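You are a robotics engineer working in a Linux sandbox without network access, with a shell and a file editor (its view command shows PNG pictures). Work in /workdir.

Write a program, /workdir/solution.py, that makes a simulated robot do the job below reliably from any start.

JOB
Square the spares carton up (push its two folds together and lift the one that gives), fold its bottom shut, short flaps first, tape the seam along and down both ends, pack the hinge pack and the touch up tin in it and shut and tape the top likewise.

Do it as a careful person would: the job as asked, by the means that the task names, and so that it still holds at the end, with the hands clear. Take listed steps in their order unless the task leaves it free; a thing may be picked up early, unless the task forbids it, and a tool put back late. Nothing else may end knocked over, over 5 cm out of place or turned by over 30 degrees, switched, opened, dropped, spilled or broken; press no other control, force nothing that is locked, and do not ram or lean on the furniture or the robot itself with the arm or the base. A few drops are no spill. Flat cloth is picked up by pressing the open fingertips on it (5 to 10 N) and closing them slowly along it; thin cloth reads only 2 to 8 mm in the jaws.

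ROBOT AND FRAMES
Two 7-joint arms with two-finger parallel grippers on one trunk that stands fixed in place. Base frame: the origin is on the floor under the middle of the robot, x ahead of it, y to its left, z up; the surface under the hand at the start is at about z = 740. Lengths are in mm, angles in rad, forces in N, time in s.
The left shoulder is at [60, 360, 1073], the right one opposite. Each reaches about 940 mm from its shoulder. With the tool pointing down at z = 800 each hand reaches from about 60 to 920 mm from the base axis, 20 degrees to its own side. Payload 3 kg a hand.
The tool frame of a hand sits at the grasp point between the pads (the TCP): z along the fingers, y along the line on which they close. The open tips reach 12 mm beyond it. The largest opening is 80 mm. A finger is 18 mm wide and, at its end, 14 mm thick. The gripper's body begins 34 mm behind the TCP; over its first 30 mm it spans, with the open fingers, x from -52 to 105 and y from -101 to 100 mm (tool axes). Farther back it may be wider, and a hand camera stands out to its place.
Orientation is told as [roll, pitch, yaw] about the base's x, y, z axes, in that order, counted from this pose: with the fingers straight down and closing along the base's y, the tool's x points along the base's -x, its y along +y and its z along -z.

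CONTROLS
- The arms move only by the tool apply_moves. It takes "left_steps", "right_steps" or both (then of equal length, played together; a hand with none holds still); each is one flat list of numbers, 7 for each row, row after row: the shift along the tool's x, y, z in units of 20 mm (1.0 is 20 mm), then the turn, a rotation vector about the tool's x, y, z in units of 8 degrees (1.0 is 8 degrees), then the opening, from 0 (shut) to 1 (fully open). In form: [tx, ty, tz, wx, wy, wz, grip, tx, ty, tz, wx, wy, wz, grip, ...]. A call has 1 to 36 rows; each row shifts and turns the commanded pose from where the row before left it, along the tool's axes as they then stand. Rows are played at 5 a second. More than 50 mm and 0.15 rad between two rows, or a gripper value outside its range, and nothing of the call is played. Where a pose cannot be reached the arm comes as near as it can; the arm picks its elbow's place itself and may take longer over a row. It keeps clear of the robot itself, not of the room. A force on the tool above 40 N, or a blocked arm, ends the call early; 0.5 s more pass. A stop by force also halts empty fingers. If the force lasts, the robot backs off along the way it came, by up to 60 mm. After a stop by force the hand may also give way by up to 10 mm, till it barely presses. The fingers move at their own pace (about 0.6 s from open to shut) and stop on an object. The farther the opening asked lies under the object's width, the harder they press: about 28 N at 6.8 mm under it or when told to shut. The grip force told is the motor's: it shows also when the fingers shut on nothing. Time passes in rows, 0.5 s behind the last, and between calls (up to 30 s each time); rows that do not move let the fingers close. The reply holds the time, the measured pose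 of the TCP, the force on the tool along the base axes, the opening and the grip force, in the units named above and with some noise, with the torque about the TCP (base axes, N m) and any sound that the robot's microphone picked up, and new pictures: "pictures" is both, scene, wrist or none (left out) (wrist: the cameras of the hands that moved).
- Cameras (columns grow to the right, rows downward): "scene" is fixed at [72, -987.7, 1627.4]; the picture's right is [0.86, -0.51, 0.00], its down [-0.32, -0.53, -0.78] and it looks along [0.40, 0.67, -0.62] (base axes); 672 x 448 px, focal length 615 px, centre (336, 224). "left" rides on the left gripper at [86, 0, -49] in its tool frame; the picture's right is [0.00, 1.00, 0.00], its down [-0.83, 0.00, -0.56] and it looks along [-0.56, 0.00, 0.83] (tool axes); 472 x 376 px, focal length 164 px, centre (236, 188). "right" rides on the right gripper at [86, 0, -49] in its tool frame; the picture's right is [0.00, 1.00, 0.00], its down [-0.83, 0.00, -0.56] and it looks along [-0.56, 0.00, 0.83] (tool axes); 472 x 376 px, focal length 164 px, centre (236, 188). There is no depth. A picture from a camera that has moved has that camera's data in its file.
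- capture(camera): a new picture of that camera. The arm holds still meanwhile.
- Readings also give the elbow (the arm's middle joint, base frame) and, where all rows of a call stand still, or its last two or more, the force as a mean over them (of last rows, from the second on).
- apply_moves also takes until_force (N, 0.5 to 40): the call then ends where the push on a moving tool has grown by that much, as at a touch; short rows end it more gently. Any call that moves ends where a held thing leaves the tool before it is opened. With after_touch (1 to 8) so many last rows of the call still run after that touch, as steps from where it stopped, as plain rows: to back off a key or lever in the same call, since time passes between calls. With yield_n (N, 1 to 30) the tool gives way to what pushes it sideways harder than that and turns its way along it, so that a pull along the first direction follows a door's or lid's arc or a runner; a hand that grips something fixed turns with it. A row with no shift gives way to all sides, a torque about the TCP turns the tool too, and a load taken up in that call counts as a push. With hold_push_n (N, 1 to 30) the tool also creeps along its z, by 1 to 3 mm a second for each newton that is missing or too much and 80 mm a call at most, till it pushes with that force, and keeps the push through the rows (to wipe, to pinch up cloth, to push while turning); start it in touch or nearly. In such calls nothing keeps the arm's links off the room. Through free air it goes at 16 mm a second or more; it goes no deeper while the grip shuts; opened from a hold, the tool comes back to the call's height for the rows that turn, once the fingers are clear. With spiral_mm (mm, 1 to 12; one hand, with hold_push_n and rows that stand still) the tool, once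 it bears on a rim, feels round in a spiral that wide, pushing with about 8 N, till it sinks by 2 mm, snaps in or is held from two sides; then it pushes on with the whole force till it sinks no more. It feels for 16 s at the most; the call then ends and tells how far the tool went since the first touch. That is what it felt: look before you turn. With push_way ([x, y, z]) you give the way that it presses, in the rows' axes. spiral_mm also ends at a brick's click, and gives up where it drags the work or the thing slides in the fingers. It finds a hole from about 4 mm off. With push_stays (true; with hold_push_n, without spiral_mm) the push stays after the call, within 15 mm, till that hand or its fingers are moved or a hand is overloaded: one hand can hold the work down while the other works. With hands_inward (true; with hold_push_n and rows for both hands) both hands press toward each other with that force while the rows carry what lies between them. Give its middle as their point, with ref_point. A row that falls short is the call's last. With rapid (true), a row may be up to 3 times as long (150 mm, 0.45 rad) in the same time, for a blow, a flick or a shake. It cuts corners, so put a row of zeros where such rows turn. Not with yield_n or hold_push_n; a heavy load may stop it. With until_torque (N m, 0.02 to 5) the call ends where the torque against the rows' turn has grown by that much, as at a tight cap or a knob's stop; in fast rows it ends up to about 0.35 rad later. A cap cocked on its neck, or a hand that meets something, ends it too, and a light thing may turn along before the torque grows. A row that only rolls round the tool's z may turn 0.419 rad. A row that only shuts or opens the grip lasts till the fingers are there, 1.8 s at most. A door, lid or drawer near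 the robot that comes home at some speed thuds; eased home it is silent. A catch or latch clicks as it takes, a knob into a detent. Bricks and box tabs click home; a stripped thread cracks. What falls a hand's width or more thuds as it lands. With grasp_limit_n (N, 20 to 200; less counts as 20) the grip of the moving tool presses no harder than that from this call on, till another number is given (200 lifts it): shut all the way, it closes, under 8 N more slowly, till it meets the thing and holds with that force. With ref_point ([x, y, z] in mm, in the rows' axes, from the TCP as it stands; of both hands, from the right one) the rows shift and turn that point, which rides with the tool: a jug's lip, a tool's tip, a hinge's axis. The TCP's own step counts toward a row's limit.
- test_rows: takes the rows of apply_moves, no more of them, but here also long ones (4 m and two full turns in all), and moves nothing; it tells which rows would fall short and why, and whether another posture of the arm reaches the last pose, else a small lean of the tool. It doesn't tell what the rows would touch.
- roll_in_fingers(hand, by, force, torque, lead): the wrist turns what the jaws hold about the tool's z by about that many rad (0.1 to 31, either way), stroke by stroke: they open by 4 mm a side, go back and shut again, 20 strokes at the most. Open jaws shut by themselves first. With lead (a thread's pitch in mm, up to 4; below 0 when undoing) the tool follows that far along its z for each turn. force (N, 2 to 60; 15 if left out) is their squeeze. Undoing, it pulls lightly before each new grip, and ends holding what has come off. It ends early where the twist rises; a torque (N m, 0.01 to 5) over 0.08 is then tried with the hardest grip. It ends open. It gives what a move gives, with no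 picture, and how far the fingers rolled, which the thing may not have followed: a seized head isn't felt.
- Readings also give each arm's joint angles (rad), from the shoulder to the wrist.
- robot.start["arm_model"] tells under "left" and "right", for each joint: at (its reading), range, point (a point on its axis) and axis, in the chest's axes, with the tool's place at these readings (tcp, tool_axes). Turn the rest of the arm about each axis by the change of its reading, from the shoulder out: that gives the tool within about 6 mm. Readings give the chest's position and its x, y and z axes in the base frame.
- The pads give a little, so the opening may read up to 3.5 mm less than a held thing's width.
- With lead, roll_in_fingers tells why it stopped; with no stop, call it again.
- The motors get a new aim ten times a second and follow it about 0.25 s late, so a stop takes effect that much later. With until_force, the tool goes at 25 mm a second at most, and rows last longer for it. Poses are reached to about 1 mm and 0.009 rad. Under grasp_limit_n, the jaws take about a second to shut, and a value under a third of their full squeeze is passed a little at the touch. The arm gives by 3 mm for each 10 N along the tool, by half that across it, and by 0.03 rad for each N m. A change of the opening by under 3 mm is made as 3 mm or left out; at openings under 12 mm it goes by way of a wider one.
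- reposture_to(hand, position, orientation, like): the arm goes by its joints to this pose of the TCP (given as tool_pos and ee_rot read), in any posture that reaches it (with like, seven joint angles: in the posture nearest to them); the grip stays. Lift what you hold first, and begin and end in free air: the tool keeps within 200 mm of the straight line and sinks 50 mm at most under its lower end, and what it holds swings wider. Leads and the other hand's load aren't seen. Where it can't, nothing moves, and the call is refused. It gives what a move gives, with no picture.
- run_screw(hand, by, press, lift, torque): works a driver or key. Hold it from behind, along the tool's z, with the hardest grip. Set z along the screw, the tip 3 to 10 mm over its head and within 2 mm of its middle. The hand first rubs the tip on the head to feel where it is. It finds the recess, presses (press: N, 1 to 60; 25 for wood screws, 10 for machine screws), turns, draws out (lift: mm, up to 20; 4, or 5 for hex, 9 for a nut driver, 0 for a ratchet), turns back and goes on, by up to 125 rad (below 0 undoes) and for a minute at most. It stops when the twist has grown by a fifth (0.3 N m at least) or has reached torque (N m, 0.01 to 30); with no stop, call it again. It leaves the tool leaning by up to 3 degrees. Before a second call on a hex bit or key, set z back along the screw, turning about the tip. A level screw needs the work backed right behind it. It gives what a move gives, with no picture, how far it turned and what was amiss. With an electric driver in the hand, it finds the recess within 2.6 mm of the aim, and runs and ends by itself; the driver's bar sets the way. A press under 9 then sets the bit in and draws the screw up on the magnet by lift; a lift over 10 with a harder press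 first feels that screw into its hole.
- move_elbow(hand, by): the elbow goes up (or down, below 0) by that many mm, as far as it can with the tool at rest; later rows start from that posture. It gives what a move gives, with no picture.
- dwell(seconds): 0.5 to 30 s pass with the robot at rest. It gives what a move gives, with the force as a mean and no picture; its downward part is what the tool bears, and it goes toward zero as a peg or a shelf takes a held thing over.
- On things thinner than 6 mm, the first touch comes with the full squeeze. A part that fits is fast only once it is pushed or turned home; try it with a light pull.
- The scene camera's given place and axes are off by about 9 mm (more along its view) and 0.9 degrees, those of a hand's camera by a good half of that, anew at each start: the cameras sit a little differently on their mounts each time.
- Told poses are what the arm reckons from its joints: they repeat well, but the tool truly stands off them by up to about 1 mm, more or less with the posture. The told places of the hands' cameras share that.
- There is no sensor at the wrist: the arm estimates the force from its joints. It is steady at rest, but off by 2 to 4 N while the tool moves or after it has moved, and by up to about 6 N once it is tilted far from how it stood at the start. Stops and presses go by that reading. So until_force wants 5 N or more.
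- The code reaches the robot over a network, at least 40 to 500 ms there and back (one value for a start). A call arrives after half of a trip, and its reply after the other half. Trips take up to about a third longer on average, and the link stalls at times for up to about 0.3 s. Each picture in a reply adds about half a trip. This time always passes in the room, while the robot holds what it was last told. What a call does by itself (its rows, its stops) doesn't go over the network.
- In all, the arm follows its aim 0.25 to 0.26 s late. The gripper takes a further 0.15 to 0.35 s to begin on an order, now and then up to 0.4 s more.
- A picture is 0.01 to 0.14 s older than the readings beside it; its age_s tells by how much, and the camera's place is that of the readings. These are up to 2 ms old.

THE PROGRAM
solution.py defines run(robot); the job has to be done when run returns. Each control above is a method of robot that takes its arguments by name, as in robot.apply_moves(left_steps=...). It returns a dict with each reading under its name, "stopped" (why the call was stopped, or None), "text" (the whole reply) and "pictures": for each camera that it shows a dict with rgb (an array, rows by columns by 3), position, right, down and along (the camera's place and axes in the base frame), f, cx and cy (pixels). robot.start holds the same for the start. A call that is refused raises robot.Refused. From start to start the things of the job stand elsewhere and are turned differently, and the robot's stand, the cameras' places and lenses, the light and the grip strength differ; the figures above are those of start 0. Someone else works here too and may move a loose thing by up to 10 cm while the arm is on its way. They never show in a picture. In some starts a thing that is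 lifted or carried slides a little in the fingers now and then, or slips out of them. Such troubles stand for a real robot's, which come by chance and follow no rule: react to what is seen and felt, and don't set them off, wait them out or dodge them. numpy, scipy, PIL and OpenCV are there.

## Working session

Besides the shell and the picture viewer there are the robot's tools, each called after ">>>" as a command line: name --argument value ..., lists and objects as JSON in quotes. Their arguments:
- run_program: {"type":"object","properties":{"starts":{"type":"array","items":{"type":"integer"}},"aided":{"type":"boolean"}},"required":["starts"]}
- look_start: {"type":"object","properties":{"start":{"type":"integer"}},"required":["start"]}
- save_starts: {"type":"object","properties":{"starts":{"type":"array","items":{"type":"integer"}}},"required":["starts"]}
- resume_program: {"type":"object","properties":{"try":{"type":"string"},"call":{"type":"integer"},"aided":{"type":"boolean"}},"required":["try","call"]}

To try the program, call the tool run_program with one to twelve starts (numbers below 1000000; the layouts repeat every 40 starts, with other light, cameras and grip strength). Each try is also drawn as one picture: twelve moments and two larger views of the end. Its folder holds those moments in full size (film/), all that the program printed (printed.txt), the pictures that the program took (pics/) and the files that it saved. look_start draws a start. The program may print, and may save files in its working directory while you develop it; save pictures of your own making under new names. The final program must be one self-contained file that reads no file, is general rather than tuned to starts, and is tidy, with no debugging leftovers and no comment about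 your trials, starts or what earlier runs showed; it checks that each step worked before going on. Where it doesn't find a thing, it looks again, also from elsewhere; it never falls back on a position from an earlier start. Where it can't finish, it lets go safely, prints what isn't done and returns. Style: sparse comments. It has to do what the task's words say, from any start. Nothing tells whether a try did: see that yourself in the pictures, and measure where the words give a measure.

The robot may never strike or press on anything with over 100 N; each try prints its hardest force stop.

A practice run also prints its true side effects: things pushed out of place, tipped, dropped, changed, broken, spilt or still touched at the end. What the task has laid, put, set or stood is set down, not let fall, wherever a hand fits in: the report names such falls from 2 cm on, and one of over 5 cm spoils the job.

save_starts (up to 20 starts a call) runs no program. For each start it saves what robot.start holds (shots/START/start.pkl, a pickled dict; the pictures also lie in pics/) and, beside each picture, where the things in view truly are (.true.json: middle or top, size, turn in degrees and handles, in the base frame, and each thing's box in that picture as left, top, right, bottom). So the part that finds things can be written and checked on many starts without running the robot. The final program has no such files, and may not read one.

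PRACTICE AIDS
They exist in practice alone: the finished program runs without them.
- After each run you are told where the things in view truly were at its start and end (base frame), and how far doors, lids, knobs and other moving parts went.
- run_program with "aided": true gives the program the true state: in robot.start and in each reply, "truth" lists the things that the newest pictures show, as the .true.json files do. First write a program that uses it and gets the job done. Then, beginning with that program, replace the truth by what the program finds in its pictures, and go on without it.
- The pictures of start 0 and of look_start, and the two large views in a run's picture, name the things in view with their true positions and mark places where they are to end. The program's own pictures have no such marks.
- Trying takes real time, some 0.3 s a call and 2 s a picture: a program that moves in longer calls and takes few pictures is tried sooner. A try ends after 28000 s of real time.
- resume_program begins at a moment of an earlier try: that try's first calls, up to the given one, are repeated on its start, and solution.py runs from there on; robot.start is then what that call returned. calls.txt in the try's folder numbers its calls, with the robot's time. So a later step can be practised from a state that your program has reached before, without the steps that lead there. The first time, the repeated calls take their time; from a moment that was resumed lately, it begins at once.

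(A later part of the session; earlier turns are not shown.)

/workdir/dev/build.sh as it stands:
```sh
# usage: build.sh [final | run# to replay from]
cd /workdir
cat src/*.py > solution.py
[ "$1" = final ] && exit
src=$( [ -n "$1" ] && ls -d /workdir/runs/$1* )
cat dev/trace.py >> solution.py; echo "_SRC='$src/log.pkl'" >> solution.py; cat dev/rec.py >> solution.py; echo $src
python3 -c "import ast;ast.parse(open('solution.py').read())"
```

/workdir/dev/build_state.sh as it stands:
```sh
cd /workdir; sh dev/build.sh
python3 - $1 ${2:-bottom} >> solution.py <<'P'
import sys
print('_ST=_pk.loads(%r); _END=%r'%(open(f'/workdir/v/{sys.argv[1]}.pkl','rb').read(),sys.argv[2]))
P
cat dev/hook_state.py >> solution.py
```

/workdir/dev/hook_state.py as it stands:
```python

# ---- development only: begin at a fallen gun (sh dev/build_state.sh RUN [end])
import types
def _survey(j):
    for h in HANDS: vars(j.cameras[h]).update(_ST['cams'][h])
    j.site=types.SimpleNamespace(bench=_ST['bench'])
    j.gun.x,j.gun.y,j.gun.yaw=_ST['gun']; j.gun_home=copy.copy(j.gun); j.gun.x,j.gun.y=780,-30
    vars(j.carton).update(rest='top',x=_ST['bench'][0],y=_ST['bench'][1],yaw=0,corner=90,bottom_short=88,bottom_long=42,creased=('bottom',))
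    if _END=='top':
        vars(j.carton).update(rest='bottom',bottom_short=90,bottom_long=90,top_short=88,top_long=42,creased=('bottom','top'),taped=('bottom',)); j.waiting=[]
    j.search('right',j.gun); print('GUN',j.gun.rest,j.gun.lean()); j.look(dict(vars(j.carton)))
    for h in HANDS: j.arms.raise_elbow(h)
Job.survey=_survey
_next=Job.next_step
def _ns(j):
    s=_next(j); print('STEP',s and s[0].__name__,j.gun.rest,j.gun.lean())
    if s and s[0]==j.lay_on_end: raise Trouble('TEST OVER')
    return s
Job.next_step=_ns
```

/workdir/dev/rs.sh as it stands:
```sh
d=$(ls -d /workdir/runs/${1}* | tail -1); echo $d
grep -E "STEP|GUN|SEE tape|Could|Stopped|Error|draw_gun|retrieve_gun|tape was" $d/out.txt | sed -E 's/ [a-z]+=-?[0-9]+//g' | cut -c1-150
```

```bash
cd /workdir; sed -n 1,400p src/f_job.py
```

```text
# ---------------------------------------------------------------- the job

LEADING_EDGE = (-9, 0, 12)
TRAILING_EDGE = (9, 0, 12)
GENTLE, HARDEST = 20, 200

# Where the roller's axle stands as it presses the tape on, from the middle of the seam.
FAR_END = [(115, 0, up) for up in (-45, -27, -8)]
SEAM = [(ahead, 0, 14) for ahead in (89, 75, 58, 42, 25, 8, -8, -25, -42, -58, -75, -90)]
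NEAR_END = [(-115, 0, up) for up in (-4, -24, -41)]


class Worker:
    """Looks for the things, and picks them up and puts them down."""

    SURVEY = ((560, 420, 1080, 0), (520, 180, 1050, 0), (600, 130, 1080, 90), (700, 200, 1020, 160), (650, 380, 1060, 90))
    SECOND_SURVEY = ((520, 480, 1120, 60), (480, 250, 1130, 20), (660, 150, 1110, 70))

    def __init__(self, robot):
        self.arms = Arms(robot)
        self.cameras = {hand: Camera() for hand in HANDS}
        self.carton, self.pack, self.tin, self.gun = Carton(), hinge_pack(), touch_up_tin(), Gun()
        self.site = self.gun_home = self.gun_grasp = self.gun_width = None

    def views(self, **waypoints):
        pictures = self.arms.look_from(**waypoints)
        return [View(self.cameras[hand], picture, self.arms.solids(hand)) for hand, picture in pictures.items()]

    def look_round(self, poses):
        return [view for x, y, z, yaw in poses for view in self.views(left=(vec(x, y, z), pointing_down(-yaw), 1),
                                                                      right=(vec(x, -y, z), pointing_down(yaw), 1))]

    def survey(self):
        views = self.look_round(self.SURVEY)
        try:
            self.find_things(views)
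        except Trouble:
            self.find_things(views + self.look_round(self.SECOND_SURVEY))

    def find_things(self, views):
        """Also learns how the cameras sit on their mounts, from the known sizes of the things."""
        mounts = []
        for camera in self.cameras.values():
            vars(camera).update(vars(Camera()))
            learn_tint(camera, [view for view in views if view.camera is camera])
            mounts += [(camera, name, spread) for name, spread in Camera.SPREAD.items()]
        carton = self.carton
        vars(carton).update(next(Plan(views).likely_places(carton)))
        if fit([carton], pose_figures(carton) + mounts, views)[0] < FOUND:
            raise Trouble("the flat carton was not found")
        as_found = slots_show(carton, views)
        carton.yaw += 180
        if slots_show(carton, views) < as_found:
            carton.yaw -= 180
        fit([carton], pose_figures(carton) + mounts, views)
        things = [carton, self.pack, self.tin, self.gun]
        for thing in things[1:]:
            if locate(thing, views) < FOUND:
                raise Trouble(f"the {thing.name} was not found")
        fit(things, [figure for thing in things for figure in pose_figures(thing)] + mounts, views, (3, 2, 2))
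        self.site = Site(views, carton, self.gun, (self.pack, self.tin))

    def free_hands(self):
        return HANDS[:1] if self.arms.holding("right") else HANDS

    def see_carton(self, guesses, **others):
        height = max(corners[:, 2].max() for _, corners in self.carton.solids()) - TABLE
        above = self.carton.at(z=240 + 0.45 * height)
        for aside, apart, yaw in ((vec(0, 0, 0), 125, 0), (vec(-70, 0, 30), 170, 30), (vec(20, 0, 60), 230, -20)):
            poses = {hand: (within_reach(hand, above + aside + side * apart * Y), pointing_down(side * (yaw - 90)), 1)
                     for hand, side in zip(self.free_hands(), (1, -1))}
            if locate(self.carton, self.views(**poses), guesses, **others) >= FOUND:
                return
        raise Trouble("the carton was not found")

    def resting(self, hand, yaw=90):
        side = 1 if hand == "left" else -1
        return self.site.bench + vec(-35, 300 * side, 320), pointing_down(-yaw * side), 1

    def search(self, hand, thing):
        """Looks from high up, then over the whole table, for a thing that may lie in any way."""
        side = 1 if hand == "left" else -1
        free = dict.fromkeys(thing.PROPPED, 0)
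        guesses = [{"rest": rest, "z": z, **free} for rest in thing.rests for z in (0, 2 * Carton.CARD)]
        above = within_reach(hand, vec(thing.x, thing.y, TABLE + 270))
        self.arms.move(**{idle: [self.resting(idle, 45)] for idle in self.free_hands()})
        views = [view for yaw in (-90, 0) for view in self.views(**{hand: (above, pointing_down(side * yaw), 1)})]
        if (locate(thing, views, guesses, **thing.PROPPED) < FOUND
                and locate(thing, self.look_round(self.SURVEY), guesses, **thing.PROPPED) < FOUND):
            raise Trouble(f"the {thing.name} was not found")

    def hover(self, hand, thing, grasp):
        """Follows the thing till it is seen to lie under the hand; grasp() gives the pose to take it in."""
        for turn in (0, 25, -25, 0):
            point, axes = grasp()
            quality = locate(thing, self.views(**{hand: (point + 130 * Z, axes @ rot(Z, turn), 1)}))
            moved = np.linalg.norm(grasp()[0] - point)
            if quality >= FOUND and moved < 12:
                return grasp()
            if moved > 120:
                break
        raise Trouble(f"the {thing.name} is not where it was")

    def has_moved(self, hand, thing, waypoint):
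        seen, views = copy.copy(thing), self.views(**{hand: waypoint})
        in_place = fit([seen], pose_figures(seen), views, (4, 2, 2))[0]
        return locate(seen, views) > in_place + 0.2 and np.linalg.norm(seen.at() - thing.at()) > 10

    def grasp_yaw(self, thing):
        if thing is self.pack or thing.rest != "base":
            return wrap(thing.yaw - 20, 180) - 70
        return self.site.best_yaw(thing, self.pack)

    def grasp_of(self, thing):
        axes, (_, length, height) = pointing_down(self.grasp_yaw(thing)), thing.size()
        distance, outward = from_shoulder("left", thing.at())
        nearer = np.clip((distance - REACH - 50) / 2, 0, length / 2 - 28) * (outward @ axes[:, 0])
        point = thing.at(z=min(height, 52 if thing.rest == "base" else 44)) + (6 * (thing is self.pack) - nearer) * axes[:, 0]
        return point, leaning_out("left", point, axes)

    def pick(self, thing):
        """Lifts the pack or the tin with the left hand; returns the hand's pose about the thing's foot, at yaw zero."""
        arms = self.arms
        point, axes = self.grasp_of(thing)
        overhead = within_reach("left", vec(*point[:2], arms.aim["left"][0][2]))
        arms.move(left=[(overhead, axes, 1)], right=[self.resting("right")])
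        point, axes = self.hover("left", thing, lambda: self.grasp_of(thing))
        arms.move(left=[(point + up * Z, axes, 1) for up in (130, 40)], step=25)
        if not arms.move(left=[(point, axes, 1)], step=5, until_force=14):
            raise Trouble(f"something is in the way of the {thing.name}")
        arms.grip("left", 0, grasp_limit_n=GENTLE)
        if abs(arms.width("left") - thing.size()[0]) > 4 or self.has_moved("left", thing, arms.aim["left"]):
            raise Trouble(f"the {thing.name} sits badly in the hand")
        arms.shift(left=15 * Z, step=4)
        return placed(0, -self.grasp_yaw(thing), (point - thing.at(), axes, 0))

    def set_aside(self, thing):
        arms = self.arms
        hold = self.pick(thing)
        place, yaw = self.site.waiting_place(thing, self.pack if thing is self.tin else self.tin, hold)
        arms.shift(left=55 * Z, step=15)
        arms.move(left=[placed(place + up * Z, yaw, hold) for up in (70, 15)], step=20)
        arms.shift(left=-15 * Z, step=2, until_force=6)
        arms.grip("left", 1)
        arms.shift(left=40 * Z, step=20)
        thing.x, thing.y, thing.z, thing.yaw = place[0], place[1], 0, yaw + 90
        self.hover("left", thing, lambda: self.grasp_of(thing))

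    def gun_raised(self, gun, share, up=0.0, opening=0.0):
        """Turns the gun toward upright on its nose, which would droop in the fingers if lifted flat."""
        turn = Gun.attitude(gun.heading() * (1 - share) - 25 * share, 25 * share, 60 * share)
        distance, outward = from_shoulder("right", gun.at())
        nearer = max(0, distance + 145 - REACH) * min(1, 2 * share)
        nose = gun.at(*Gun.ROLLER[:2], up + 12 * np.hypot(*turn[2, :2])) - nearer * outward
        return nose + turn @ (self.gun_grasp - Gun.ROLLER * (1, 1, 0)), turn @ DOWN, opening

    def gun_carried(self, gun):
        point, axes, opening = self.gun_raised(gun, 1, 30)
        return vec(self.site.bench[0], *point[1:]), axes, opening

    def hover_over_gun(self):
        self.hover("right", self.gun, lambda: (self.gun.at(90, 0, 45), pointing_down(self.gun.heading())))

    def take_gun(self, gun):
        arms = self.arms
        arms.move(right=[self.resting("right", 45)])
        self.hover_over_gun()
        self.gun_grasp = vec(60, 0, 28)
        if self.has_moved("right", gun, self.gun_raised(gun, 0, 55, 1)):
            raise Trouble("the tape gun is not where it was")
        if not arms.move(right=[self.gun_raised(gun, 0, 0, 0.6)], step=5, until_force=14):
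            raise Trouble("something is in the way of the tape gun")
        arms.grip("right", 0, grasp_limit_n=HARDEST)
        self.gun_grasp = rot(Z, -gun.yaw) @ (arms.pose("right")[0] - gun.at()) * (1, 0, 1)
        self.gun_width = arms.width("right")
        if abs(self.gun_width - 22) > 3:
            arms.grip("right", 0.6)
            raise Trouble("the tape gun sits badly in the hand")
        self.gun_home = self.gun_home or copy.copy(gun)
        arms.move(right=[self.gun_raised(gun, share) for share in np.linspace(0.07, 1, 14)])
        arms.move(right=[self.gun_raised(gun, 1, 25), self.gun_carried(gun)], step=15)

    def gun_has_slid(self):
        """The handle's butt shows in the hand's camera only once the gun has slid far forward in the fingers."""
        view, = self.views(right=self.arms.aim["right"])
        point, axes = self.arms.pose("right")
        backs = np.arange(-20, 110)
        fan = np.array([[(back, aside * back, 13) for aside in np.linspace(-0.2, 0.2, 5)] for back in backs])
        pixels = view.project(point + fan @ axes.T)
        picture_edge = backs[pixels[..., 1].min(1) > 0].max(initial=0)
        butt = backs[np.argmax(np.cumsum(sample(view.colours["blue"], pixels).max(1) - 0.6))]
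        slid = backs[0] < butt < picture_edge - 8
        if slid:
            self.gun_grasp[0] = Gun.BUTT + butt
        return slid

    def put_gun_back(self, gun):
        arms, home = self.arms, self.gun_home
        arms.move(right=[self.gun_carried(home)], step=25)
        self.gun_has_slid()
        arms.move(right=[self.gun_raised(home, 1, 25)], step=25)
        arms.move(right=[self.gun_raised(home, share, 1) for share in np.linspace(1, 0, 15) ** 1.5], step=10)
        arms.grip("right", 0.6)
        arms.shift(right=70 * Z, step=25)
        vars(gun).update(vars(home))
        self.hover_over_gun()
        if np.linalg.norm(gun.at(100) - home.at(100)) < 30 and abs(wrap(gun.yaw - home.yaw)) < 18:
            self.gun_home = None
        arms.move(right=[self.resting("right")])

    def gun_lies_ready(self):
        gun, home = self.gun, self.gun_home or self.gun
        astray = np.linalg.norm(gun.at(*Gun.ROLL) - home.at(*Gun.ROLL))
        return gun.rest == "base" and astray < 90 and abs(wrap(gun.yaw - home.yaw)) < 75

    def gun_hold(self):
        """Where to take a fallen gun: by its roller if the handle points away, out of reach."""
        handle, roller = (from_shoulder("right", self.gun.under(point))[0] for point in (Gun.HANDLE, Gun.ROLLER))
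        reach = REACH + WRIST * sin(min(0, self.gun.lean()[0]))
        return Gun.ROLLER if handle > max(roller + 60, reach) else Gun.HANDLE

    def draw_gun_near(self, gun):
        """Presses on the roll of a gun that has fallen too far off to be gripped, and slides it into the open."""
        arms, roll = self.arms, gun.under(Gun.ROLL)
        outward = from_shoulder("right", roll)[1]
        spot = roll + (58 * Z - 30 * outward if gun.rest in ("base", "face") else 108 * Z)
        axes = leaning_out("right", spot, pointing_down(np.degrees(np.arcsin(outward[1]))))
        shift = (self.site.bench + vec(120, -220, 0) - roll) * (1, 1, 0)
        arms.move(right=[self.resting("right", 45), *[tip_at(spot + up * Z, axes, 0.5, TRAILING_EDGE) for up in (150, 20)]])
        if arms.shift(right=-35 * Z, step=2, until_force=8):
            raise Trouble("the tape gun is not felt")
        arms.shift(right=-4 * Z, step=2)
        arms.shift(right=shift, step=8)
        arms.shift(right=200 * Z)
        gun.x, gun.y, _ = gun.at() + shift
        self.search("right", gun)

    def retrieve_gun(self, gun):
        """Drags a fallen gun back to its place; by its handle, it is also rolled up to a quarter turn toward its side plate."""
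        arms, hold = self.arms, self.gun_hold()
        bench, home = self.site.bench, (self.gun_home or gun).at(130, 55)
        corners = np.concatenate([corners for _, corners in gun.parts()]) - Gun.ROLL
        pitch, roll = gun.lean()
        start = vec(*gun.under(Gun.ROLL)[:2], gun.heading(), pitch, roll)
        if hold is Gun.HANDLE:
            finish, lean = vec(max(home[0], bench[0] + 115), home[1], -30, *Gun.TIPPED[gun.rest]), max(pitch, 0)
        else:
            finish, lean = vec(bench[0], bench[1] - 320, 90, pitch, roll), pitch

        def held(dragged, rolled, back=0, opening=0):
            x, y, *angles = start + (finish - start) * (dragged, dragged, dragged ** 2, rolled, rolled)
            turn = Gun.attitude(*angles)
            point = vec(x, y, TABLE - min(corners @ turn[2])) + turn @ (hold - Gun.ROLL)
            return tip_at(point, turn @ rot(X, -roll) @ rot(Y, -lean) @ DOWN, opening, back * Z)

        arms.move(right=[self.resting("right", 45), held(0, 0, TABLE + 240 - held(0, 0)[0][2], 1)])
        if not arms.move(right=[held(0, 0, 0, 1)], step=5, until_force=14):
            raise Trouble("something is in the way of the tape gun")
        arms.grip("right", 0, grasp_limit_n=HARDEST)
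        shares = np.linspace(0, 1, 16)
        arms.move(right=[held(share, 0, 2) for share in shares] + [held(1, share) for share in shares], step=15)
        arms.grip("right", 1)
        arms.move(right=[held(1, 1, 60, 1)], step=8)
        arms.shift(right=(TABLE + 280 - arms.aim["right"][0][2]) * Z)
        gun.x, gun.y = finish[:2]
        self.search("right", gun)


class Job(Worker):
    def __init__(self, robot):
        super().__init__(robot)
        self.waiting = [self.pack, self.tin]
        self.stuck = {"bottom": set(), "top": set()}

    def slide_flat(self):
        """Presses on the flat carton and slides it toward where it can be squared."""
        carton = self.carton
        turn = wrap(-90 - carton.yaw)
        shift = (self.site.pivot if abs(turn) > 8 else self.site.squaring) - carton.at()
        turn = np.clip(turn, -70, 70) if np.linalg.norm(shift) < 30 else 0

        def pressing(hand, share, height, out=95):
            yaw = (share - 0.5) * turn + 180 * (hand == "right")
            return placed(carton.at(z=height) + share * shift, yaw, (out * Y, inward(0), 0.6))

        able = [hand for hand in HANDS if np.allclose(within_reach(hand, pressing(hand, 0, 0)[0]), pressing(hand, 0, 0)[0])]
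        hands, out = (HANDS, 95) if len(able) == 2 else (["left" if carton.y > 0 else "right"], 0)

        def go(stages, step):
            self.arms.move(**{hand: [pressing(hand, *stage, out) if hand in hands else self.resting(hand) for stage in stages]
                              for hand in HANDS}, step=step)

        go([(0, 100), (0, 40)], 40)
        go([(0, 20)], 5)
        go([(share, 20) for share in np.linspace(0.1, 1, 10)], 8)
        go([(1, 60)], 15)
        carton.x, carton.y, carton.yaw = carton.x + shift[0], carton.y + shift[1], carton.yaw + turn

    def square(self):
        """Pushes the folds together, lifts the right one and takes it past upright, as the card springs back."""
        arms, carton = self.arms, self.carton
        origin, yaw = carton.at(-100 - 70 * cos(carton.corner)), carton.yaw + 90

        def folds(*stages):
            return {"left": [placed(origin, yaw, tip_at(left, inward(tilt), 0.3, LEADING_EDGE))
                             for left, tilt, _ in stages],
                    "right": [placed(origin, yaw, tip_at(right, rot(Z, 180) @ inward(8), 0.3, LEADING_EDGE))
                              for _, _, right in stages]}

        def flat(squeeze, left_up=0, right_up=0):
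            return vec(0, -squeeze, 3 + left_up), 8, vec(0, squeeze - 340, 9 + right_up)

        def opened(corner, gap=0, up=0):
            tilt, squeeze = np.clip(corner - 50, 8, 32), np.interp(corner, (22, 35, 50), (6, 3, 2)) - gap
            return (vec(0, -squeeze, 3.5 + up + max(0, 18 * sin(tilt) - 2.5)), tilt,
                    vec(0, squeeze - 200 - 140 * cos(corner), 3.5 + up + 140 * sin(corner)))

        def lift_fold():
            arms.move(**folds(flat(-10, 90, 90), flat(-10, 15, 15)))
            for squeeze in (9.5, 12, 14.5):
                arms.move(**folds(flat(-10), flat(-5)), step=5)
                idle = arms.force("left") - arms.force("right")
                arms.move(**folds(flat(squeeze)), step=2)
                arms.move(**folds(flat(squeeze, 0, 12)), step=3)
                if (arms.force("left") - arms.force("right") - idle)[1] > 14:
                    return arms.shift(right=vec(0, 2, 24), step=3)
                arms.move(**folds(flat(-10, 0, 15)), step=6)
            raise Trouble("the fold does not lift")

        if carton.corner < Carton.FLAT:
            lift_fold()
            point, axes = arms.pose("left")
            origin[1] = (point + axes @ LEADING_EDGE)[1]
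        else:
            arms.move(**folds(opened(carton.corner, 25, 130), opened(carton.corner, 15)), step=25)
        corners = [corner for corner in (22, 26, *range(30, 111, 5), 105, 100, 95, 90) if corner > carton.corner - 3]
        arms.move(**folds(*map(opened, corners)), step=6)
        arms.shift(right=vec(0, -15, 15), step=3)
        arms.shift(left=vec(0, 30, 80), right=vec(0, -60, 20), step=10)
        arms.shift(left=vec(0, 0, 100), right=vec(0, 0, 50))
        carton.corner = 80
        carton.x, carton.y, _ = origin + rot(Z, yaw) @ vec(0, -112, 0)

    def tip_up(self, flap, depth):
        """Pinches the level upper flap at flap and stands the carton up over its far edge, on the bench."""
        arms, carton = self.arms, self.carton
        askew = wrap(carton.yaw, 90)
        ahead = rot(Z, askew) @ X
        edge = carton.at() + ahead * max(((corners - carton.at()) @ ahead).max() for _, corners in carton.solids())
        level = rot(Y, -90) @ inward(0)
        offset = rot(Z, -askew) @ (flap - edge)

        def rolled(angle):
            pivot = edge + (self.site.bench - depth / 2 * X - edge) * angle / 90 + min(angle, 90 - angle, 6) * Z
            return placed(pivot, askew * (1 - angle / 90), (rot(Y, angle) @ offset, rot(Y, angle) @ level, 0))

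        arms.move(left=[(flap + vec(-70, 20, 80), inward(0), 0.7)], right=[self.resting("right")])
        arms.move(left=[placed(flap, askew, (-55 * X, level, 0.7))])
        arms.shift(left=55 * ahead, step=14)
        arms.grip("left", 0, grasp_limit_n=GENTLE)
        arms.move(left=[rolled(angle) for angle in range(5, 91, 5)])
        arms.grip("left", 0.5)
        arms.shift(left=60 * Z)
        carton.x, carton.y, _ = self.site.bench
        carton.yaw -= askew

    def stand_on_top_flaps(self):
        carton = self.carton
        self.tip_up(carton.at(70 * cos(carton.corner), -102, 5.25 + 140 * sin(carton.corner)), 145)
        carton.rest = "top"

    def rim(self):
        """The middle of the upper short creases, and the turn that takes the base's y along the seam."""
        return self.carton.middle() + Carton.SHORT_HINGE * Z, wrap(self.carton.yaw + 90, 180)

    def fold_short_flaps(self, end):
        def finger(out, up, tilt=77):
            return tip_at(vec(0, out, up), inward(tilt), 0.6, TRAILING_EDGE)

        def folding(angle, radius):
            return finger(101.75 - radius * sin(angle) + 2 * cos(angle), radius * cos(angle) + 2 * sin(angle))

        arms, rim = self.arms, self.rim()
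        arms.opposed(*rim, [finger(150, 120, 20), finger(125, 45)])
        arms.opposed(*rim, [folding(*stage) for stage in ((-8, 42), (10, 42), (30, 42), (50, 40), (70, 38), (90, 36))], step=6)
        arms.opposed(*rim, [finger(66, 20), finger(72, 50), finger(125, 60)], step=10)
        arms.opposed(*rim, [finger(150, 120, 20)])
        vars(self.carton).update({"corner": 89, end + "_short": 45})

    def fold_long_flaps(self, end):
        """One finger of each hand holds a short flap down while the other draws a long flap in over it."""
        def inner(out, up, roll=0, opening=1.0, tilt=77, aside=0):
            return tip_at(vec(aside, out, up), inward(tilt) @ rot(Z, roll), opening, (9, -40 * opening - 14, 12))

        arms, rim = self.arms, self.rim()
        arms.opposed(*rim, [inner(150, 120, tilt=20), inner(125, 55, aside=8)])
        arms.opposed(*rim, [inner(77, 45, aside=8), inner(77, 30), inner(70, 14), inner(67, -2), inner(67, -2, 20)], step=6)
        closing = np.linspace(1, 0.2, 21)
        arms.opposed(*rim, [inner(67, -2, np.interp(o, (0.6, 0.75, 0.9, 1), (45, 42, 35, 20)), o) for o in closing], step=1.5)
        arms.opposed(*rim, [inner(67, -2, 45, o) for o in np.linspace(0.25, 0.8, 9)], step=1.5)
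```

```bash
cd /workdir; sed -n 400,770p src/f_job.py
```

```text
        arms.opposed(*rim, [inner(67, -2, 45, o) for o in np.linspace(0.25, 0.8, 9)], step=1.5)
        arms.opposed(*rim, [inner(67, 20, 45, 0.8), inner(125, 25, 45, 0.8)], step=7)
        arms.opposed(*rim, [inner(150, 120, tilt=20, aside=-50)])
        vars(self.carton).update({"corner": 90, end + "_short": 88, end + "_long": 33, "long_skew": 0})

    def crease_long_flaps(self, end):
        def outer(out, aside, up, roll, tilt=77):
            return tip_at(vec(aside, out, up), inward(tilt) @ rot(Z, roll), 1, (9, 40, 12))

        arms, rim = self.arms, self.rim()
        arms.opposed(*rim, [outer(150, 48, 120, 0, 20), outer(125, 48, 75, -25)])
        arms.opposed(*rim, [outer(72, 48, 75, -25)], step=15)
        arms.opposed(*rim, [outer(72, 46, 40, -25), outer(72, 42, 22, -20), outer(72, 40, 4, 0)], step=5)
        arms.opposed(*rim, [outer(72, 40, 80, 0)], step=8)
        arms.opposed(*rim, [outer(150, 40, 120, 0, 20)])
        vars(self.carton).update({end + "_long": 42, "long_skew": 0})
        self.carton.creased += (end,)

    def turn_seam_ahead(self, aside=0):
        """Turns the carton between the hands till the seam points at the robot, or as far as they reach."""
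        arms, carton = self.arms, self.carton
        start, askew = self.rim()[0] - 30 * Z, wrap(carton.yaw, 90)
        finish = vec(*self.site.bench[:2], start[2]) + aside * Y
        reachable = 90 if finish[0] < 600 else 55
        across = abs(wrap(carton.yaw, 180)) > 45
        wall, turn = (100, reachable if finish[1] < 0 else -reachable) if across else (70, 0)

        def ends(*stages):
            return {hand: [placed(start + (finish - start) * min(1, 4 * share), askew + (turn - askew) * share + half_turn,
                                  tip_at(vec(0, wall + gap, up), inward(15), 0.9, LEADING_EDGE)) for share, gap, up in stages]
                    for hand, half_turn in zip(HANDS, (0, 180))}

        arms.move(**ends((0, 35, 110), (0, 20, 0)))
        arms.move(**ends((0, -1, 0), (0, -1, 8)), step=4)
        arms.move(**ends(*[(share, -1, 8) for share in np.linspace(0, 1, 31)]), step=15)
        arms.move(**ends((1, -1, 0), (1, 11, 0)), step=4)
        arms.move(**ends((1, 11, 30)), step=10)
        arms.move(**ends((1, 11, 110), (0.7, 18, 130), (0.35, 30, 150)))
        carton.x, carton.y, carton.yaw = finish[0], finish[1], 0

    def make_room(self):
        self.turn_seam_ahead(aside=120)

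    def tape(self, end):
        arms, carton = self.arms, self.carton
        try:
            self.draw_tape(self.stuck[end])
        except Trouble as trouble:
            if not arms.holding("right"):
                raise
            print(f"The tape was not run to its end: {trouble}.")
        finally:
            if len(self.stuck[end]) >= len(FAR_END + SEAM + NEAR_END) - 1 and NEAR_END[-1] in self.stuck[end]:
                vars(carton).update({end + "_short": 90, end + "_long": 90, "long_skew": 0})
                carton.taped += (end,)
        self.gun_has_slid()
        point, axes = arms.pose("right")
        roller = point + axes @ DOWN @ (Gun.ROLLER - self.gun_grasp)
        arms.shift(right=(self.rim()[0][2] + 85 - roller[2]) * Z, step=15)
        arms.shift(left=70 * Z, step=10)
        arms.shift(right=vec(460 - arms.aim["right"][0][0], -300, 0))
        self.put_gun_back(self.gun)

    def draw_tape(self, stuck):
        """Runs the tape up the far end, along the seam and down the near end, while the left hand holds the flaps."""
        arms = self.arms
        top, yaw = self.rim()[0] + 5.75 * Z, wrap(self.carton.yaw, 180)
        missed = []

        def roller(point, pitch, outward=0 * Z, press=0.0):
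            """A load on the roller pries the fingers apart and turns the gun in them; the wrist makes up for that."""
            gun = rot(Y, pitch) @ rot(X, 90)
            arm = gun @ (Gun.ROLLER - self.gun_grasp)
            pried = np.interp(arms.width("right") - self.gun_width, (0.1, 0.3, 4), (0, 1.8, 12))
            pried *= np.sign(np.cross(arm, outward)[1])
            return placed(top, yaw, (point - outward * press - arm, rot(Y, -pried) @ gun @ DOWN, 0))

        def lay(spots, pitch, outward, press, more):
            """Rolls to and fro, pressing harder, wherever no tape is heard to come off the roll."""
            for spot in spots:
                for attempt in range(5):
                    points = [spot + by * np.cross(outward, Y) for by in ((-6, 6, 0) if attempt else (0,))]
                    arms.move(right=[roller(point, pitch, outward, press + more * attempt) for point in points], step=5)
                    if "rip" in arms.heard or spot in stuck:
                        stuck.add(spot)
                        break
                else:
                    missed.append(spot)
                if len(missed) > 1:
                    arms.move(right=[roller(spot + 8 * outward, pitch)], step=5, turn=3)
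                    raise Trouble("it does not take")
                arms.heard.clear()

        def feel_length():
            """Sets the roller down on the top, to learn how far the gun has crept out of the fingers."""
            for up in (22, 18, 14, 10):
                arms.move(right=[roller((89, 0, up), 86)] * 2, step=4)
                if (arms.pose("right")[0] - arms.aim["right"][0])[2] > 3.5:
                    break
            self.gun_grasp += X * (roller((89, 0, 12.5), 86)[0] - arms.pose("right")[0])[2]

        def on_flaps(up, opening=1.0):
            return placed(top, yaw, tip_at(vec(-75, 0, up), rot(Z, 90) @ inward(30), opening, TRAILING_EDGE))

        def on_side(up, ahead=-20, aside=55):
            return placed(top, yaw, tip_at(vec(ahead, aside, up), inward(35), 1, TRAILING_EDGE))

        arms.move(left=[on_flaps(80)])
        arms.move(left=[on_flaps(-3)], step=6)
        arms.move(left=[on_flaps(-7, 0.6)], step=2)
        arms.heard.clear()
        arms.move(right=[roller((115, -190, TABLE + 45 - top[2]), 40), roller((120, -130, 40), 60),
                         roller((135, 0, 40), 100)], step=30)
        if self.gun_has_slid():
            raise Trouble("the gun has slid in the fingers")
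        arms.move(right=[roller((128, 0, -45), 100)], step=30)
        lay(FAR_END, 100, X, 9, 2)
        arms.move(right=[roller(FAR_END[-1], 100)], step=5, turn=3)
        arms.move(right=[roller((121, 0, 8), 100), roller((118, 0, 28), 92), roller((89, 0, 28), 86)], step=10)
        feel_length()
        lay(SEAM[:5], 86, Z, 4, 1.5)
        arms.shift(right=6 * Z, step=3)
        arms.move(left=[on_flaps(60, 0.6)], step=10)
        arms.move(left=[on_side(90, -130, 160), on_side(40)])
        arms.move(left=[on_side(-7)], step=6)
        arms.shift(right=-6 * Z, step=3)
        lay(SEAM[5:], 84, Z, 4, 1.5)
        arms.move(right=[roller((-95, 0, 19), 80), roller((-120, 0, 17), 50), roller((-121, 0, -4), 20)], step=12)
        lay(NEAR_END, 20, -X, 3, 1.5)
        for pitch in (30, *range(48, 65, 3)):
            arms.move(right=[roller((-115, 0, -37), pitch, -X, 2)], step=6)
            if "snap" in arms.heard:
                break
        arms.move(right=[roller((-145, 0, -37), 47)], step=15)

    def lay_on_end(self):
        """Holds the carton between the hands by its long walls and rolls it away from the robot."""
        arms, carton = self.arms, self.carton
        askew = wrap(carton.yaw, 180)
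        start = carton.middle() + rot(Z, askew) @ vec(-40, 0, 27)
        finish = self.site.bench + vec(35, 0, 144)

        def sides(*stages):
            return {hand: [placed(start + (finish - start) * roll / 90 + up * Z, askew * (1 - roll / 90),
                                  tip_at(side * out * Y, rot(Y, roll) @ rot(Z, 90 - 90 * side) @ inward(90), 0.8, (0, 0, 12)))
                           for roll, out, up in stages] for hand, side in zip(HANDS, (1, -1))}

        arms.opposed(start, askew, [(vec(0, 135, 80), inward(30), 0.8)])
        arms.move(**sides((0, 100, 0), (0, 80, 0)))
        arms.move(**sides((0, 68, 0)), step=3)
        arms.move(**sides(*[(roll, 68, 10 + 144 * (sin(roll) + cos(roll) - 1)) for roll in range(0, 91, 5)]), step=12)
        arms.move(**sides((90, 68, 0), (90, 80, 0)), step=3)
        arms.move(**sides((90, 130, 20)))
        arms.opposed(finish, 0, [(vec(0, 180, 120), inward(30), 0.8)])
        carton.rest, carton.yaw = "end", 0
        carton.x, carton.y, _ = finish - 27 * X

    def stand_on_bottom(self):
        self.tip_up(self.carton.at(-98, 0, 205.25), 207)
        self.carton.rest = "bottom"

    def long_flap_push(self, angle, radius, tilt, edge, side):
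        point = vec(0, 71.75, 4) + rot(X, angle) @ vec(0, 2 * side, radius)
        return tip_at(point, inward(tilt), 0.8, edge)

    def spread_long_flaps(self):
        origin, yaw = self.rim()[0], wrap(self.carton.yaw, 180)
        self.arms.opposed(origin, yaw, [tip_at(vec(0, out, up), inward(20), 0.8, TRAILING_EDGE)
                                        for out, up in ((100, 115), (58, 104), (58, 49))], step=20)
        self.arms.opposed(origin, yaw, [self.long_flap_push(-angle, 50, 20, TRAILING_EDGE, -1) for angle in range(10, 71, 10)], step=5)
        self.arms.opposed(origin, yaw, [tip_at(vec(0, 100, 95), inward(10), 0.8, TRAILING_EDGE)], step=8)
        self.carton.top_long = -33

    def put_in(self, thing):
        """Lowers it into the free half of the carton, as deep as the hand fits between the flaps."""
        arms, carton = self.arms, self.carton
        below = self.pick(thing)[0][2]
        far_half = thing is self.tin and self.pack.x < carton.x
        askew = wrap(carton.yaw, 180)
        outward = rot(Z, askew) @ (X if far_half else -X)
        yaw = askew if far_half else askew - 179.5

        def over(out, up):
            return carton.at(z=up) + out * outward, pointing_down(yaw), 0

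        arms.shift(left=170 * Z, step=25)
        halfway = (arms.aim["left"][0] + over(37, 185 + below)[0]) / 2, pointing_down((self.grasp_yaw(thing) + yaw) / 2), 0
        arms.move(left=[halfway, over(37, 185 + below), over(37, 125)], step=25)
        arms.move(left=[over(37, 112), over(46, 106), over(46, 80)], step=6)
        arms.shift(left=-8 * Z, step=2)
        arms.grip("left", 0.85)
        arms.shift(left=130 * Z, step=15)
        thing.x, thing.y, thing.z, thing.yaw = *over(48, 0)[0][:2], 2 * Carton.CARD, yaw + 90
        if locate(thing, self.views(left=arms.aim["left"])) < FAINT:
            raise Trouble(f"the {thing.name} is not seen in the carton")

    def raise_long_flaps(self):
        origin, yaw = self.rim()[0], wrap(self.carton.yaw, 180)

        def finger(out, up, tilt):
            return tip_at(vec(0, out, up), inward(tilt), 0.8, LEADING_EDGE)

        self.arms.opposed(origin, yaw, [finger(135, 105, 5), finger(135, 54, 5)], step=20)
        self.arms.opposed(origin, yaw, [finger(90, 54, 10), finger(70, 52, 15), finger(66, 52, 20)], step=6)
        self.arms.opposed(origin, yaw, [finger(95, 54, 20), finger(110, 100, 10)], step=10)
        self.carton.top_long = -6

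    def drag(self, end, place, yaw):
        """Pinches the near (-1) or far (1) short flap and slides the open carton to this place and yaw."""
        arms, carton = self.arms, self.carton
        start, askew = self.rim()[0], wrap(carton.yaw, 180)
        shift, turn = (place - start) * (1, 1, 0), yaw - askew

        def flap(share, up, opening):
            return placed(start + shift * share, askew + turn * share, (vec(101.75 * end, 0, up), inward(0), opening))

        arms.move(left=[flap(0, 130, 0.6)], right=[self.resting("right")])
        arms.move(left=[flap(0, 54, 0.6)], step=20)
        arms.grip("left", 0, grasp_limit_n=GENTLE)
        arms.move(left=[flap(share, 57, 0) for share in np.linspace(0, 1, 31)], step=15)
        arms.move(left=[flap(1, 54, 0)])
        arms.grip("left", 0.5)
        arms.shift(left=70 * Z)
        carton.x, carton.y, carton.yaw = place[0], place[1], carton.yaw + turn

    def turn_seam_across(self):
        self.drag(1, self.site.bench, 90)

    def slide_carton(self, y):
        self.drag(-1, vec(self.site.bench[0], y, TABLE), 0)

    # -------- the order of work

    def look(self, before):
        """Fits the carton as the last step should have left it, else as it was before or one roll further."""
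        carton = self.carton
        figures = {"corner": 10} if carton.corner > 5 and not carton.taped else {}
        upper = {"top": "bottom", "bottom": "top"}.get(carton.rest)
        if upper and upper not in carton.taped:
            figures.update({upper + "_short": 10, upper + "_long": 20, "long_skew": 10})
        rolled = [{"rest": rest} for last, rest in itertools.pairwise(carton.rests) if last == before["rest"]]
        self.see_carton([before, *rolled], **figures)

    def squaring_step(self):
        carton = self.carton
        if carton.corner >= Carton.SQUARED:
            return self.stand_on_top_flaps,
        if carton.corner >= Carton.FLAT:
            return self.square,
        for thing in self.waiting[::-1]:
            if self.site.in_the_way(thing) or Site.far_off(thing):
                return self.set_aside, thing
        ready = abs(wrap(carton.yaw + 90)) < 4 and np.linalg.norm(carton.at() - self.site.squaring) < 14
        return (self.square if ready else self.slide_flat),

    def packing_step(self):
        carton, thing = self.carton, self.waiting[0]
        ahead, aside, _ = thing.at() - carton.at()
        clear = np.clip(thing.y - 240 * np.sign(aside), self.site.bench[1] - 150, self.site.bench[1] + 120)
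        if abs(ahead) < 215 and abs(aside) < 220 and abs(clear - carton.y) > 20:
            return self.slide_carton, round(clear, -1)
        if Site.far_off(thing):
            return self.set_aside, thing
        return (self.spread_long_flaps,) if carton.top_long > -20 else (self.put_in, thing)

    def closing_step(self, end):
        carton = self.carton
        short, long = getattr(carton, end + "_short"), getattr(carton, end + "_long")
        across = abs(wrap(carton.yaw, 180)) > 45
        if long < 20 and not across:
            if np.linalg.norm(carton.at() - self.site.bench) > 40:
                return self.slide_carton, self.site.bench[1]
            return (self.raise_long_flaps if long < -16 else self.turn_seam_across),
        if long < 20:
            return (self.fold_short_flaps if short < 25 else self.fold_long_flaps), end
        if across and end not in carton.creased:
            return self.crease_long_flaps, end
        if abs(wrap(carton.yaw, 180)) > 5 or abs(carton.y - self.site.bench[1]) > 30:
            return self.turn_seam_ahead,
        return self.tape, end

    def carton_step(self):
        carton = self.carton
        if carton.rest == "side":
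            return self.squaring_step()
        if "bottom" not in carton.taped:
            return self.closing_step("bottom")
        if carton.rest == "top":
            return (self.lay_on_end if abs(carton.y - self.site.bench[1]) < 60 else self.turn_seam_ahead),
        if carton.rest == "end":
            return self.stand_on_bottom,
        if self.waiting:
            return self.packing_step()
        return () if "top" in carton.taped else self.closing_step("top")

    def fetching_step(self):
        carton, gun = self.carton, self.gun
        if self.gun_lies_ready():
            return self.take_gun, gun
        hold = gun.under(self.gun_hold())
        far_off = from_shoulder("right", hold)[0] > REACH + 10
        if (far_off or carton.gap_to(hold) < 135) and carton.y < self.site.bench[1] + 80:
            return self.make_room,
        return (self.draw_gun_near if far_off else self.retrieve_gun), gun

    def next_step(self):
        """The step that the state last seen calls for, and what it acts on."""
        step, armed = self.carton_step(), self.arms.holding("right")
        if self.tape in step:
            return step if armed else self.fetching_step()
        if self.gun_home:
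            return (self.put_gun_back, self.gun) if armed else self.fetching_step()
        return step

    def recover(self, trouble, thing=None):
        arms, hand = self.arms, "right" if thing is self.gun else "left"
        last_held = arms.pose(hand)[0] if arms.aim[hand][2] == 0 and not arms.holding(hand) else None
        if isinstance(trouble, Blocked):
            with contextlib.suppress(Trouble):
                arms.retrace()
        arms.back_off(self.free_hands())
        if thing and hand in self.free_hands():
            if last_held is not None:
                thing.x, thing.y, _ = last_held
            self.search(hand, thing)

    def do(self):
        self.survey()
        tries = collections.Counter()
        while planned := self.next_step():
            step, *what = planned
            name = step.__name__.replace("_", " ")
            tries[planned, self.carton.taped] += 1
            if tries[planned, self.carton.taped] > (8 if step == self.slide_flat else 5):
                raise Trouble(f"the step '{name}' does not work")
            before = dict(vars(self.carton))
            self.arms.trail.clear()
            try:
                step(*what)
            except Trouble as trouble:
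                print(f"Could not {name}: {trouble}.")
                things = [self.gun] if step == self.tape else [thing for thing in what if isinstance(thing, Thing)]
                with contextlib.suppress(Blocked):
                    self.recover(trouble, *things)
            self.look(before)
            for hand in self.free_hands():
                self.arms.raise_elbow(hand)
            self.waiting = [thing for thing in self.waiting if not self.carton.holds(thing)]

    def left_to_do(self):
        carton = self.carton
        return (["square the carton"] * (carton.corner < Carton.SQUARED)
                + ["shut and tape the bottom"] * ("bottom" not in carton.taped)
                + [f"pack the {thing.name}" for thing in self.waiting]
                + ["shut and tape the top"] * ("top" not in carton.taped)
                + ["put the tape gun back"] * bool(self.gun_home))


def run(robot):
    job = Job(robot)
    try:
        job.do()
        print("The carton is packed, and shut and taped at both ends.")
    except (Trouble, robot.Refused) as trouble:
        with contextlib.suppress(Trouble, robot.Refused):
            if job.gun_home and job.arms.holding("right"):
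                job.put_gun_back(job.gun)
        with contextlib.suppress(Trouble, robot.Refused):
            job.arms.back_off(HANDS)
        print(f"Stopped, as {trouble}. Still to do: {', '.join(job.left_to_do()) or 'nothing'}.")
```

```bash
cd /workdir; cmp solution.py keep/v068.py && echo same; ls runs | tail -8; d=$(ls -d runs/070*187*); echo $d; cat $d/printed.txt | head -20; sed -n 92,110p $d/calls.txt | cut -c1-200
```

```text
same
071_start197
071_start198
071_start199
072_start196
073_start196
074_start187
074_start196
075_start196
runs/070_start187
Could not tape: the hand is empty.
Stopped, as the tape gun was not found. Still to do: shut and tape the bottom, pack the hinge pack, pack the touch up tin, shut and tape the top, put the tape gun back.
92 265.6 s apply_moves
93 270.5 s apply_moves
94 272.8 s apply_moves
95 276.6 s apply_moves
96 279.5 s apply_moves
97 280.8 s apply_moves
98 284.8 s apply_moves
99 288.5 s apply_moves
100 290.2 s apply_moves
101 295.3 s apply_moves
102 299.5 s apply_moves
103 304.3 s apply_moves
104 307.2 s apply_moves
105 311.1 s apply_moves
106 326.1 s apply_moves
107 329.0 s apply_moves
108 333.2 s apply_moves
109 336.8 s apply_moves
110 340.3 s apply_moves
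```

```bash
cd /workdir; ls runs/074_start187; cat runs/074_start187/printed.txt | tail -20; sh dev/build_state.sh 070_start187
```

```text
calls.txt
film
film.png
log.pkl
out.txt
pics
printed.txt
see.pkl
solution.py
```

>>> resume_program --try "070_start187" --call 101 --aided true

```text
start 187: the program ran to its end; ended at 684 s after 125 calls; force stops 0; side effects: none; picture: runs/076_start187/film.png
truly, at the start (base frame, mm): spares carton middle [581.0, 22.0, 742.0], turned -82.0 degrees; hinge pack middle [709.0, 174.0, 760.0], turned -28.0 degrees; spares carton inside top [540.0, 16.0, 813.0], turned -82.0 degrees; touch up tin middle [813.0, 167.0, 769.0], turned 137.0 degrees; spares carton back wall middle [601.0, -116.0, 751.0], turned to 178.0 degrees (shut 90.0, open 0.0); spares carton back bottom flap middle [518.0, -128.0, 751.0], turned to 0.0 degrees (shut 90.0, open 0.0); spares carton back top flap middle [684.0, -105.0, 751.0], turned to 0.0 degrees (shut 90.0, open 0.0); spares carton front bottom flap middle [498.0, 11.0, 742.0], turned to 0.0 degrees (shut 90.0, open 0.0); spares carton left wall middle [577.0, 52.0, 748.0], turned to 2.0 degrees (shut 90.0, open 0.0); spares carton front top flap middle [664.0, 34.0, 742.0], turned to 0.0 degrees (shut 90.0, open 0.0); spares carton left bottom flap middle [498.0, 41.0, 748.0], turned to 0.0 degrees (shut 90.0, open 0.0); spares carton left top flap middle [656.0, 63.0, 748.0], turned to 0.0 degrees (shut 90.0, open 0.0); circuit breaker middle [685.0, 475.0, 778.0], turned -90.0 degrees; thumb screw middle [585.0, 560.0, 758.0], turned -90.0 degrees; blue tape gun middle [694.0, -421.0, 769.0], turned 7.0 degrees; circuit breaker middle [685.0, 525.0,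 778.0], turned -90.0 degrees
truly, at the end (base frame, mm): spares carton middle [609.0, -118.0, 859.0], turned 0.0 degrees; hinge pack middle [719.0, 290.0, 760.0], turned 0.0 degrees; spares carton inside top [608.0, -46.0, 901.0], turned 0.0 degrees; touch up tin middle [815.0, 240.0, 769.0], turned 72.0 degrees; spares carton front bottom flap middle [609.0, -82.0, 907.0], turned to 90.3 degrees (shut 90.0, open 0.0); spares carton back bottom flap middle [608.0, -10.0, 907.0], turned to 90.3 degrees (shut 90.0, open 0.0); spares carton left bottom flap middle [542.0, -47.0, 903.0], turned to 89.9 degrees (shut 90.0, open 0.0); spares carton right bottom flap middle [675.0, -46.0, 903.0], turned to 89.9 degrees (shut 90.0, open 0.0); spares carton back wall middle [608.0, 26.0, 859.0], turned to 90.1 degrees (shut 90.0, open 0.0); spares carton left wall middle [507.0, -47.0, 859.0], turned to 89.9 degrees (shut 90.0, open 0.0); spares carton right wall middle [710.0, -46.0, 859.0], turned to 89.9 degrees (shut 90.0, open 0.0); spares carton front top flap middle [609.0, -118.0, 775.0], turned to 0.7 degrees (shut 90.0, open 0.0); spares carton back top flap middle [608.0, 26.0, 775.0], turned to -0.9 degrees (shut 90.0, open 0.0); spares carton left top flap middle [507.0, -47.0, 779.0], turned to 0.0 degrees (shut 90.0, open 0.0); spares carton right top flap middle [710.0, -46.0, 779.0], turned to -0.0 degrees (shut 90.0, open 0.0); blue tape gun middle [698.0, -421.0, 769.0], turned 7.0 degrees
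truly, parts that move: spares carton back wall turns from 90 (shut) to 0 (open) degrees: 178 at the start, 75.9 to 178 on the way, 90.1 at the end; spares carton back bottom flap turns from 90 (shut) to 0 (open) degrees: 0 at the start, 0 to 90.3 on the way, 90.3 at the end; spares carton back top flap turns from 90 (shut) to 0 (open) degrees: 0 at the start, -7.1 to 1.8 on the way, -0.9 at the end; spares carton front bottom flap turns from 90 (shut) to 0 (open) degrees: 0 at the start, 0 to 90.3 on the way, 90.3 at the end; spares carton left wall turns from 90 (shut) to 0 (open) degrees: 2 at the start, 2 to 104.1 on the way, 89.9 at the end; spares carton front top flap turns from 90 (shut) to 0 (open) degrees: 0 at the start, -0.2 to 9.6 on the way, 0.7 at the end; spares carton left bottom flap turns from 90 (shut) to 0 (open) degrees: 0 at the start, 0 to 93.6 on the way, 89.9 at the end; spares carton left top flap turns from 90 (shut) to 0 (open) degrees: 0 at the start, 0 to 0 on the way, 0 at the end
```

```bash
cd /workdir; sh dev/rs.sh
```

```text
/workdir/runs/076_start187
   SEE tape gun q0.64 [ 929.5 -106.4  169.7] {'pitch': 38, 'roll': 4} err [-4.5 27.6 -0.3]
GUN rim [ 18.4 -85.7]
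STEP make_room rim [ 18.4 -85.7]
STEP retrieve_gun rim [ 18.4 -85.7]
#12 retrieve_gun:965 t353 R[694 -90 980] F[0 -1 -0] 
#13 retrieve_gun:966 t361 R[694 -90 818] F[-2 -1 2] 
#14 retrieve_gun:968 t362 R[694 -91 818] F[-2 -2 2] w32.8 
#15 retrieve_gun:970 t370 R[599 -237 819] F[-1 0 2] w32.8 
#16 retrieve_gun:970 t372 R[599 -237 818] F[-1 0 2] w32.8 
#17 retrieve_gun:971 t374 R[599 -238 818] F[-2 0 1] 
#18 retrieve_gun:972 t377 R[599 -238 878] F[-2 1 0] 
#19 retrieve_gun:973 t379 R[599 -237 1019] F[-0 -1 -2] 
   SEE tape gun q0.57 [ 624.2 -519.2   88.9] {'pitch': -2, 'roll': 1} err [26.2 -2.2 -1.1]
STEP retrieve_gun rim [-21.7 -89.4]
#24 retrieve_gun:965 t408 R[596 -564 964] F[1 0 -0] 
#25 retrieve_gun:966 t416 R[598 -498 800] F[0 0 -0] 
#26 retrieve_gun:966 t418 R[598 -490 782] F[-1 -1 -0] 
#27 retrieve_gun:968 t420 R[598 -490 782] F[-1 -1 -1] w34.2 in[31 0 5] p-10 d9 
#28 retrieve_gun:970 t428 R[632 -338 795] F[-1 -1 -1] w33.8 in[30 -1 3] p-11 d9 
#29 retrieve_gun:970 t430 R[630 -343 795] F[2 -1 -2] w33.8 in[30 -1 4] p-11 d9 
#30 retrieve_gun:971 t432 R[630 -343 796] F[1 0 -0] 
#31 retrieve_gun:972 t435 R[602 -373 838] F[0 1 -1] 
#32 retrieve_gun:973 t437 R[600 -374 1019] F[1 1 -1] 
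   SEE tape gun q0.81 [ 617.3 -323.1  -51.4] {'pitch': 0, 'roll': 0} err [-1.7 -1.1 -0.4]
STEP take_gun base [0. 0.]
   SEE tape gun q0.43 [ 617.3 -323.1  -51.4] {} err [-1.7 -1.1 -0.4]
   SEE tape gun q0.54 [ 617.1 -319.7  -51.8] {} err [-1.9  2.3 -0.8]
   SEE tape gun q0.46 [ 614.2 -317.8  -52. ] {} err [-4.8  4.2 -1. ]
STEP put_gun_back base [0. 0.]
   SEE tape gun q0.75 [ 607.  -449.5    7.2] {} err [-1.  -0.5  0.2]
STEP turn_seam_ahead base [0. 0.]
STEP take_gun base [0. 0.]
   SEE tape gun q0.69 [ 607.  -449.3    7.2] {} err [-1.  -0.3  0.2]
   SEE tape gun q0.58 [ 606.7 -449.3    7.2] {} err [-1.3 -0.3  0.2]
STEP tape base [0. 0.]
   SEE tape gun q0.71 [ 607.1 -450.7    7.2] {} err [-0.9 -0.7  0.2]
STEP lay_on_end base [0. 0.]
Stopped, as TEST OVER. Still to do: pack the hinge pack, pack the touch up tin, shut and tape the top.
```

```bash
cd /workdir; sh dev/build_state.sh 066_start10
```

```text
(no output)
```

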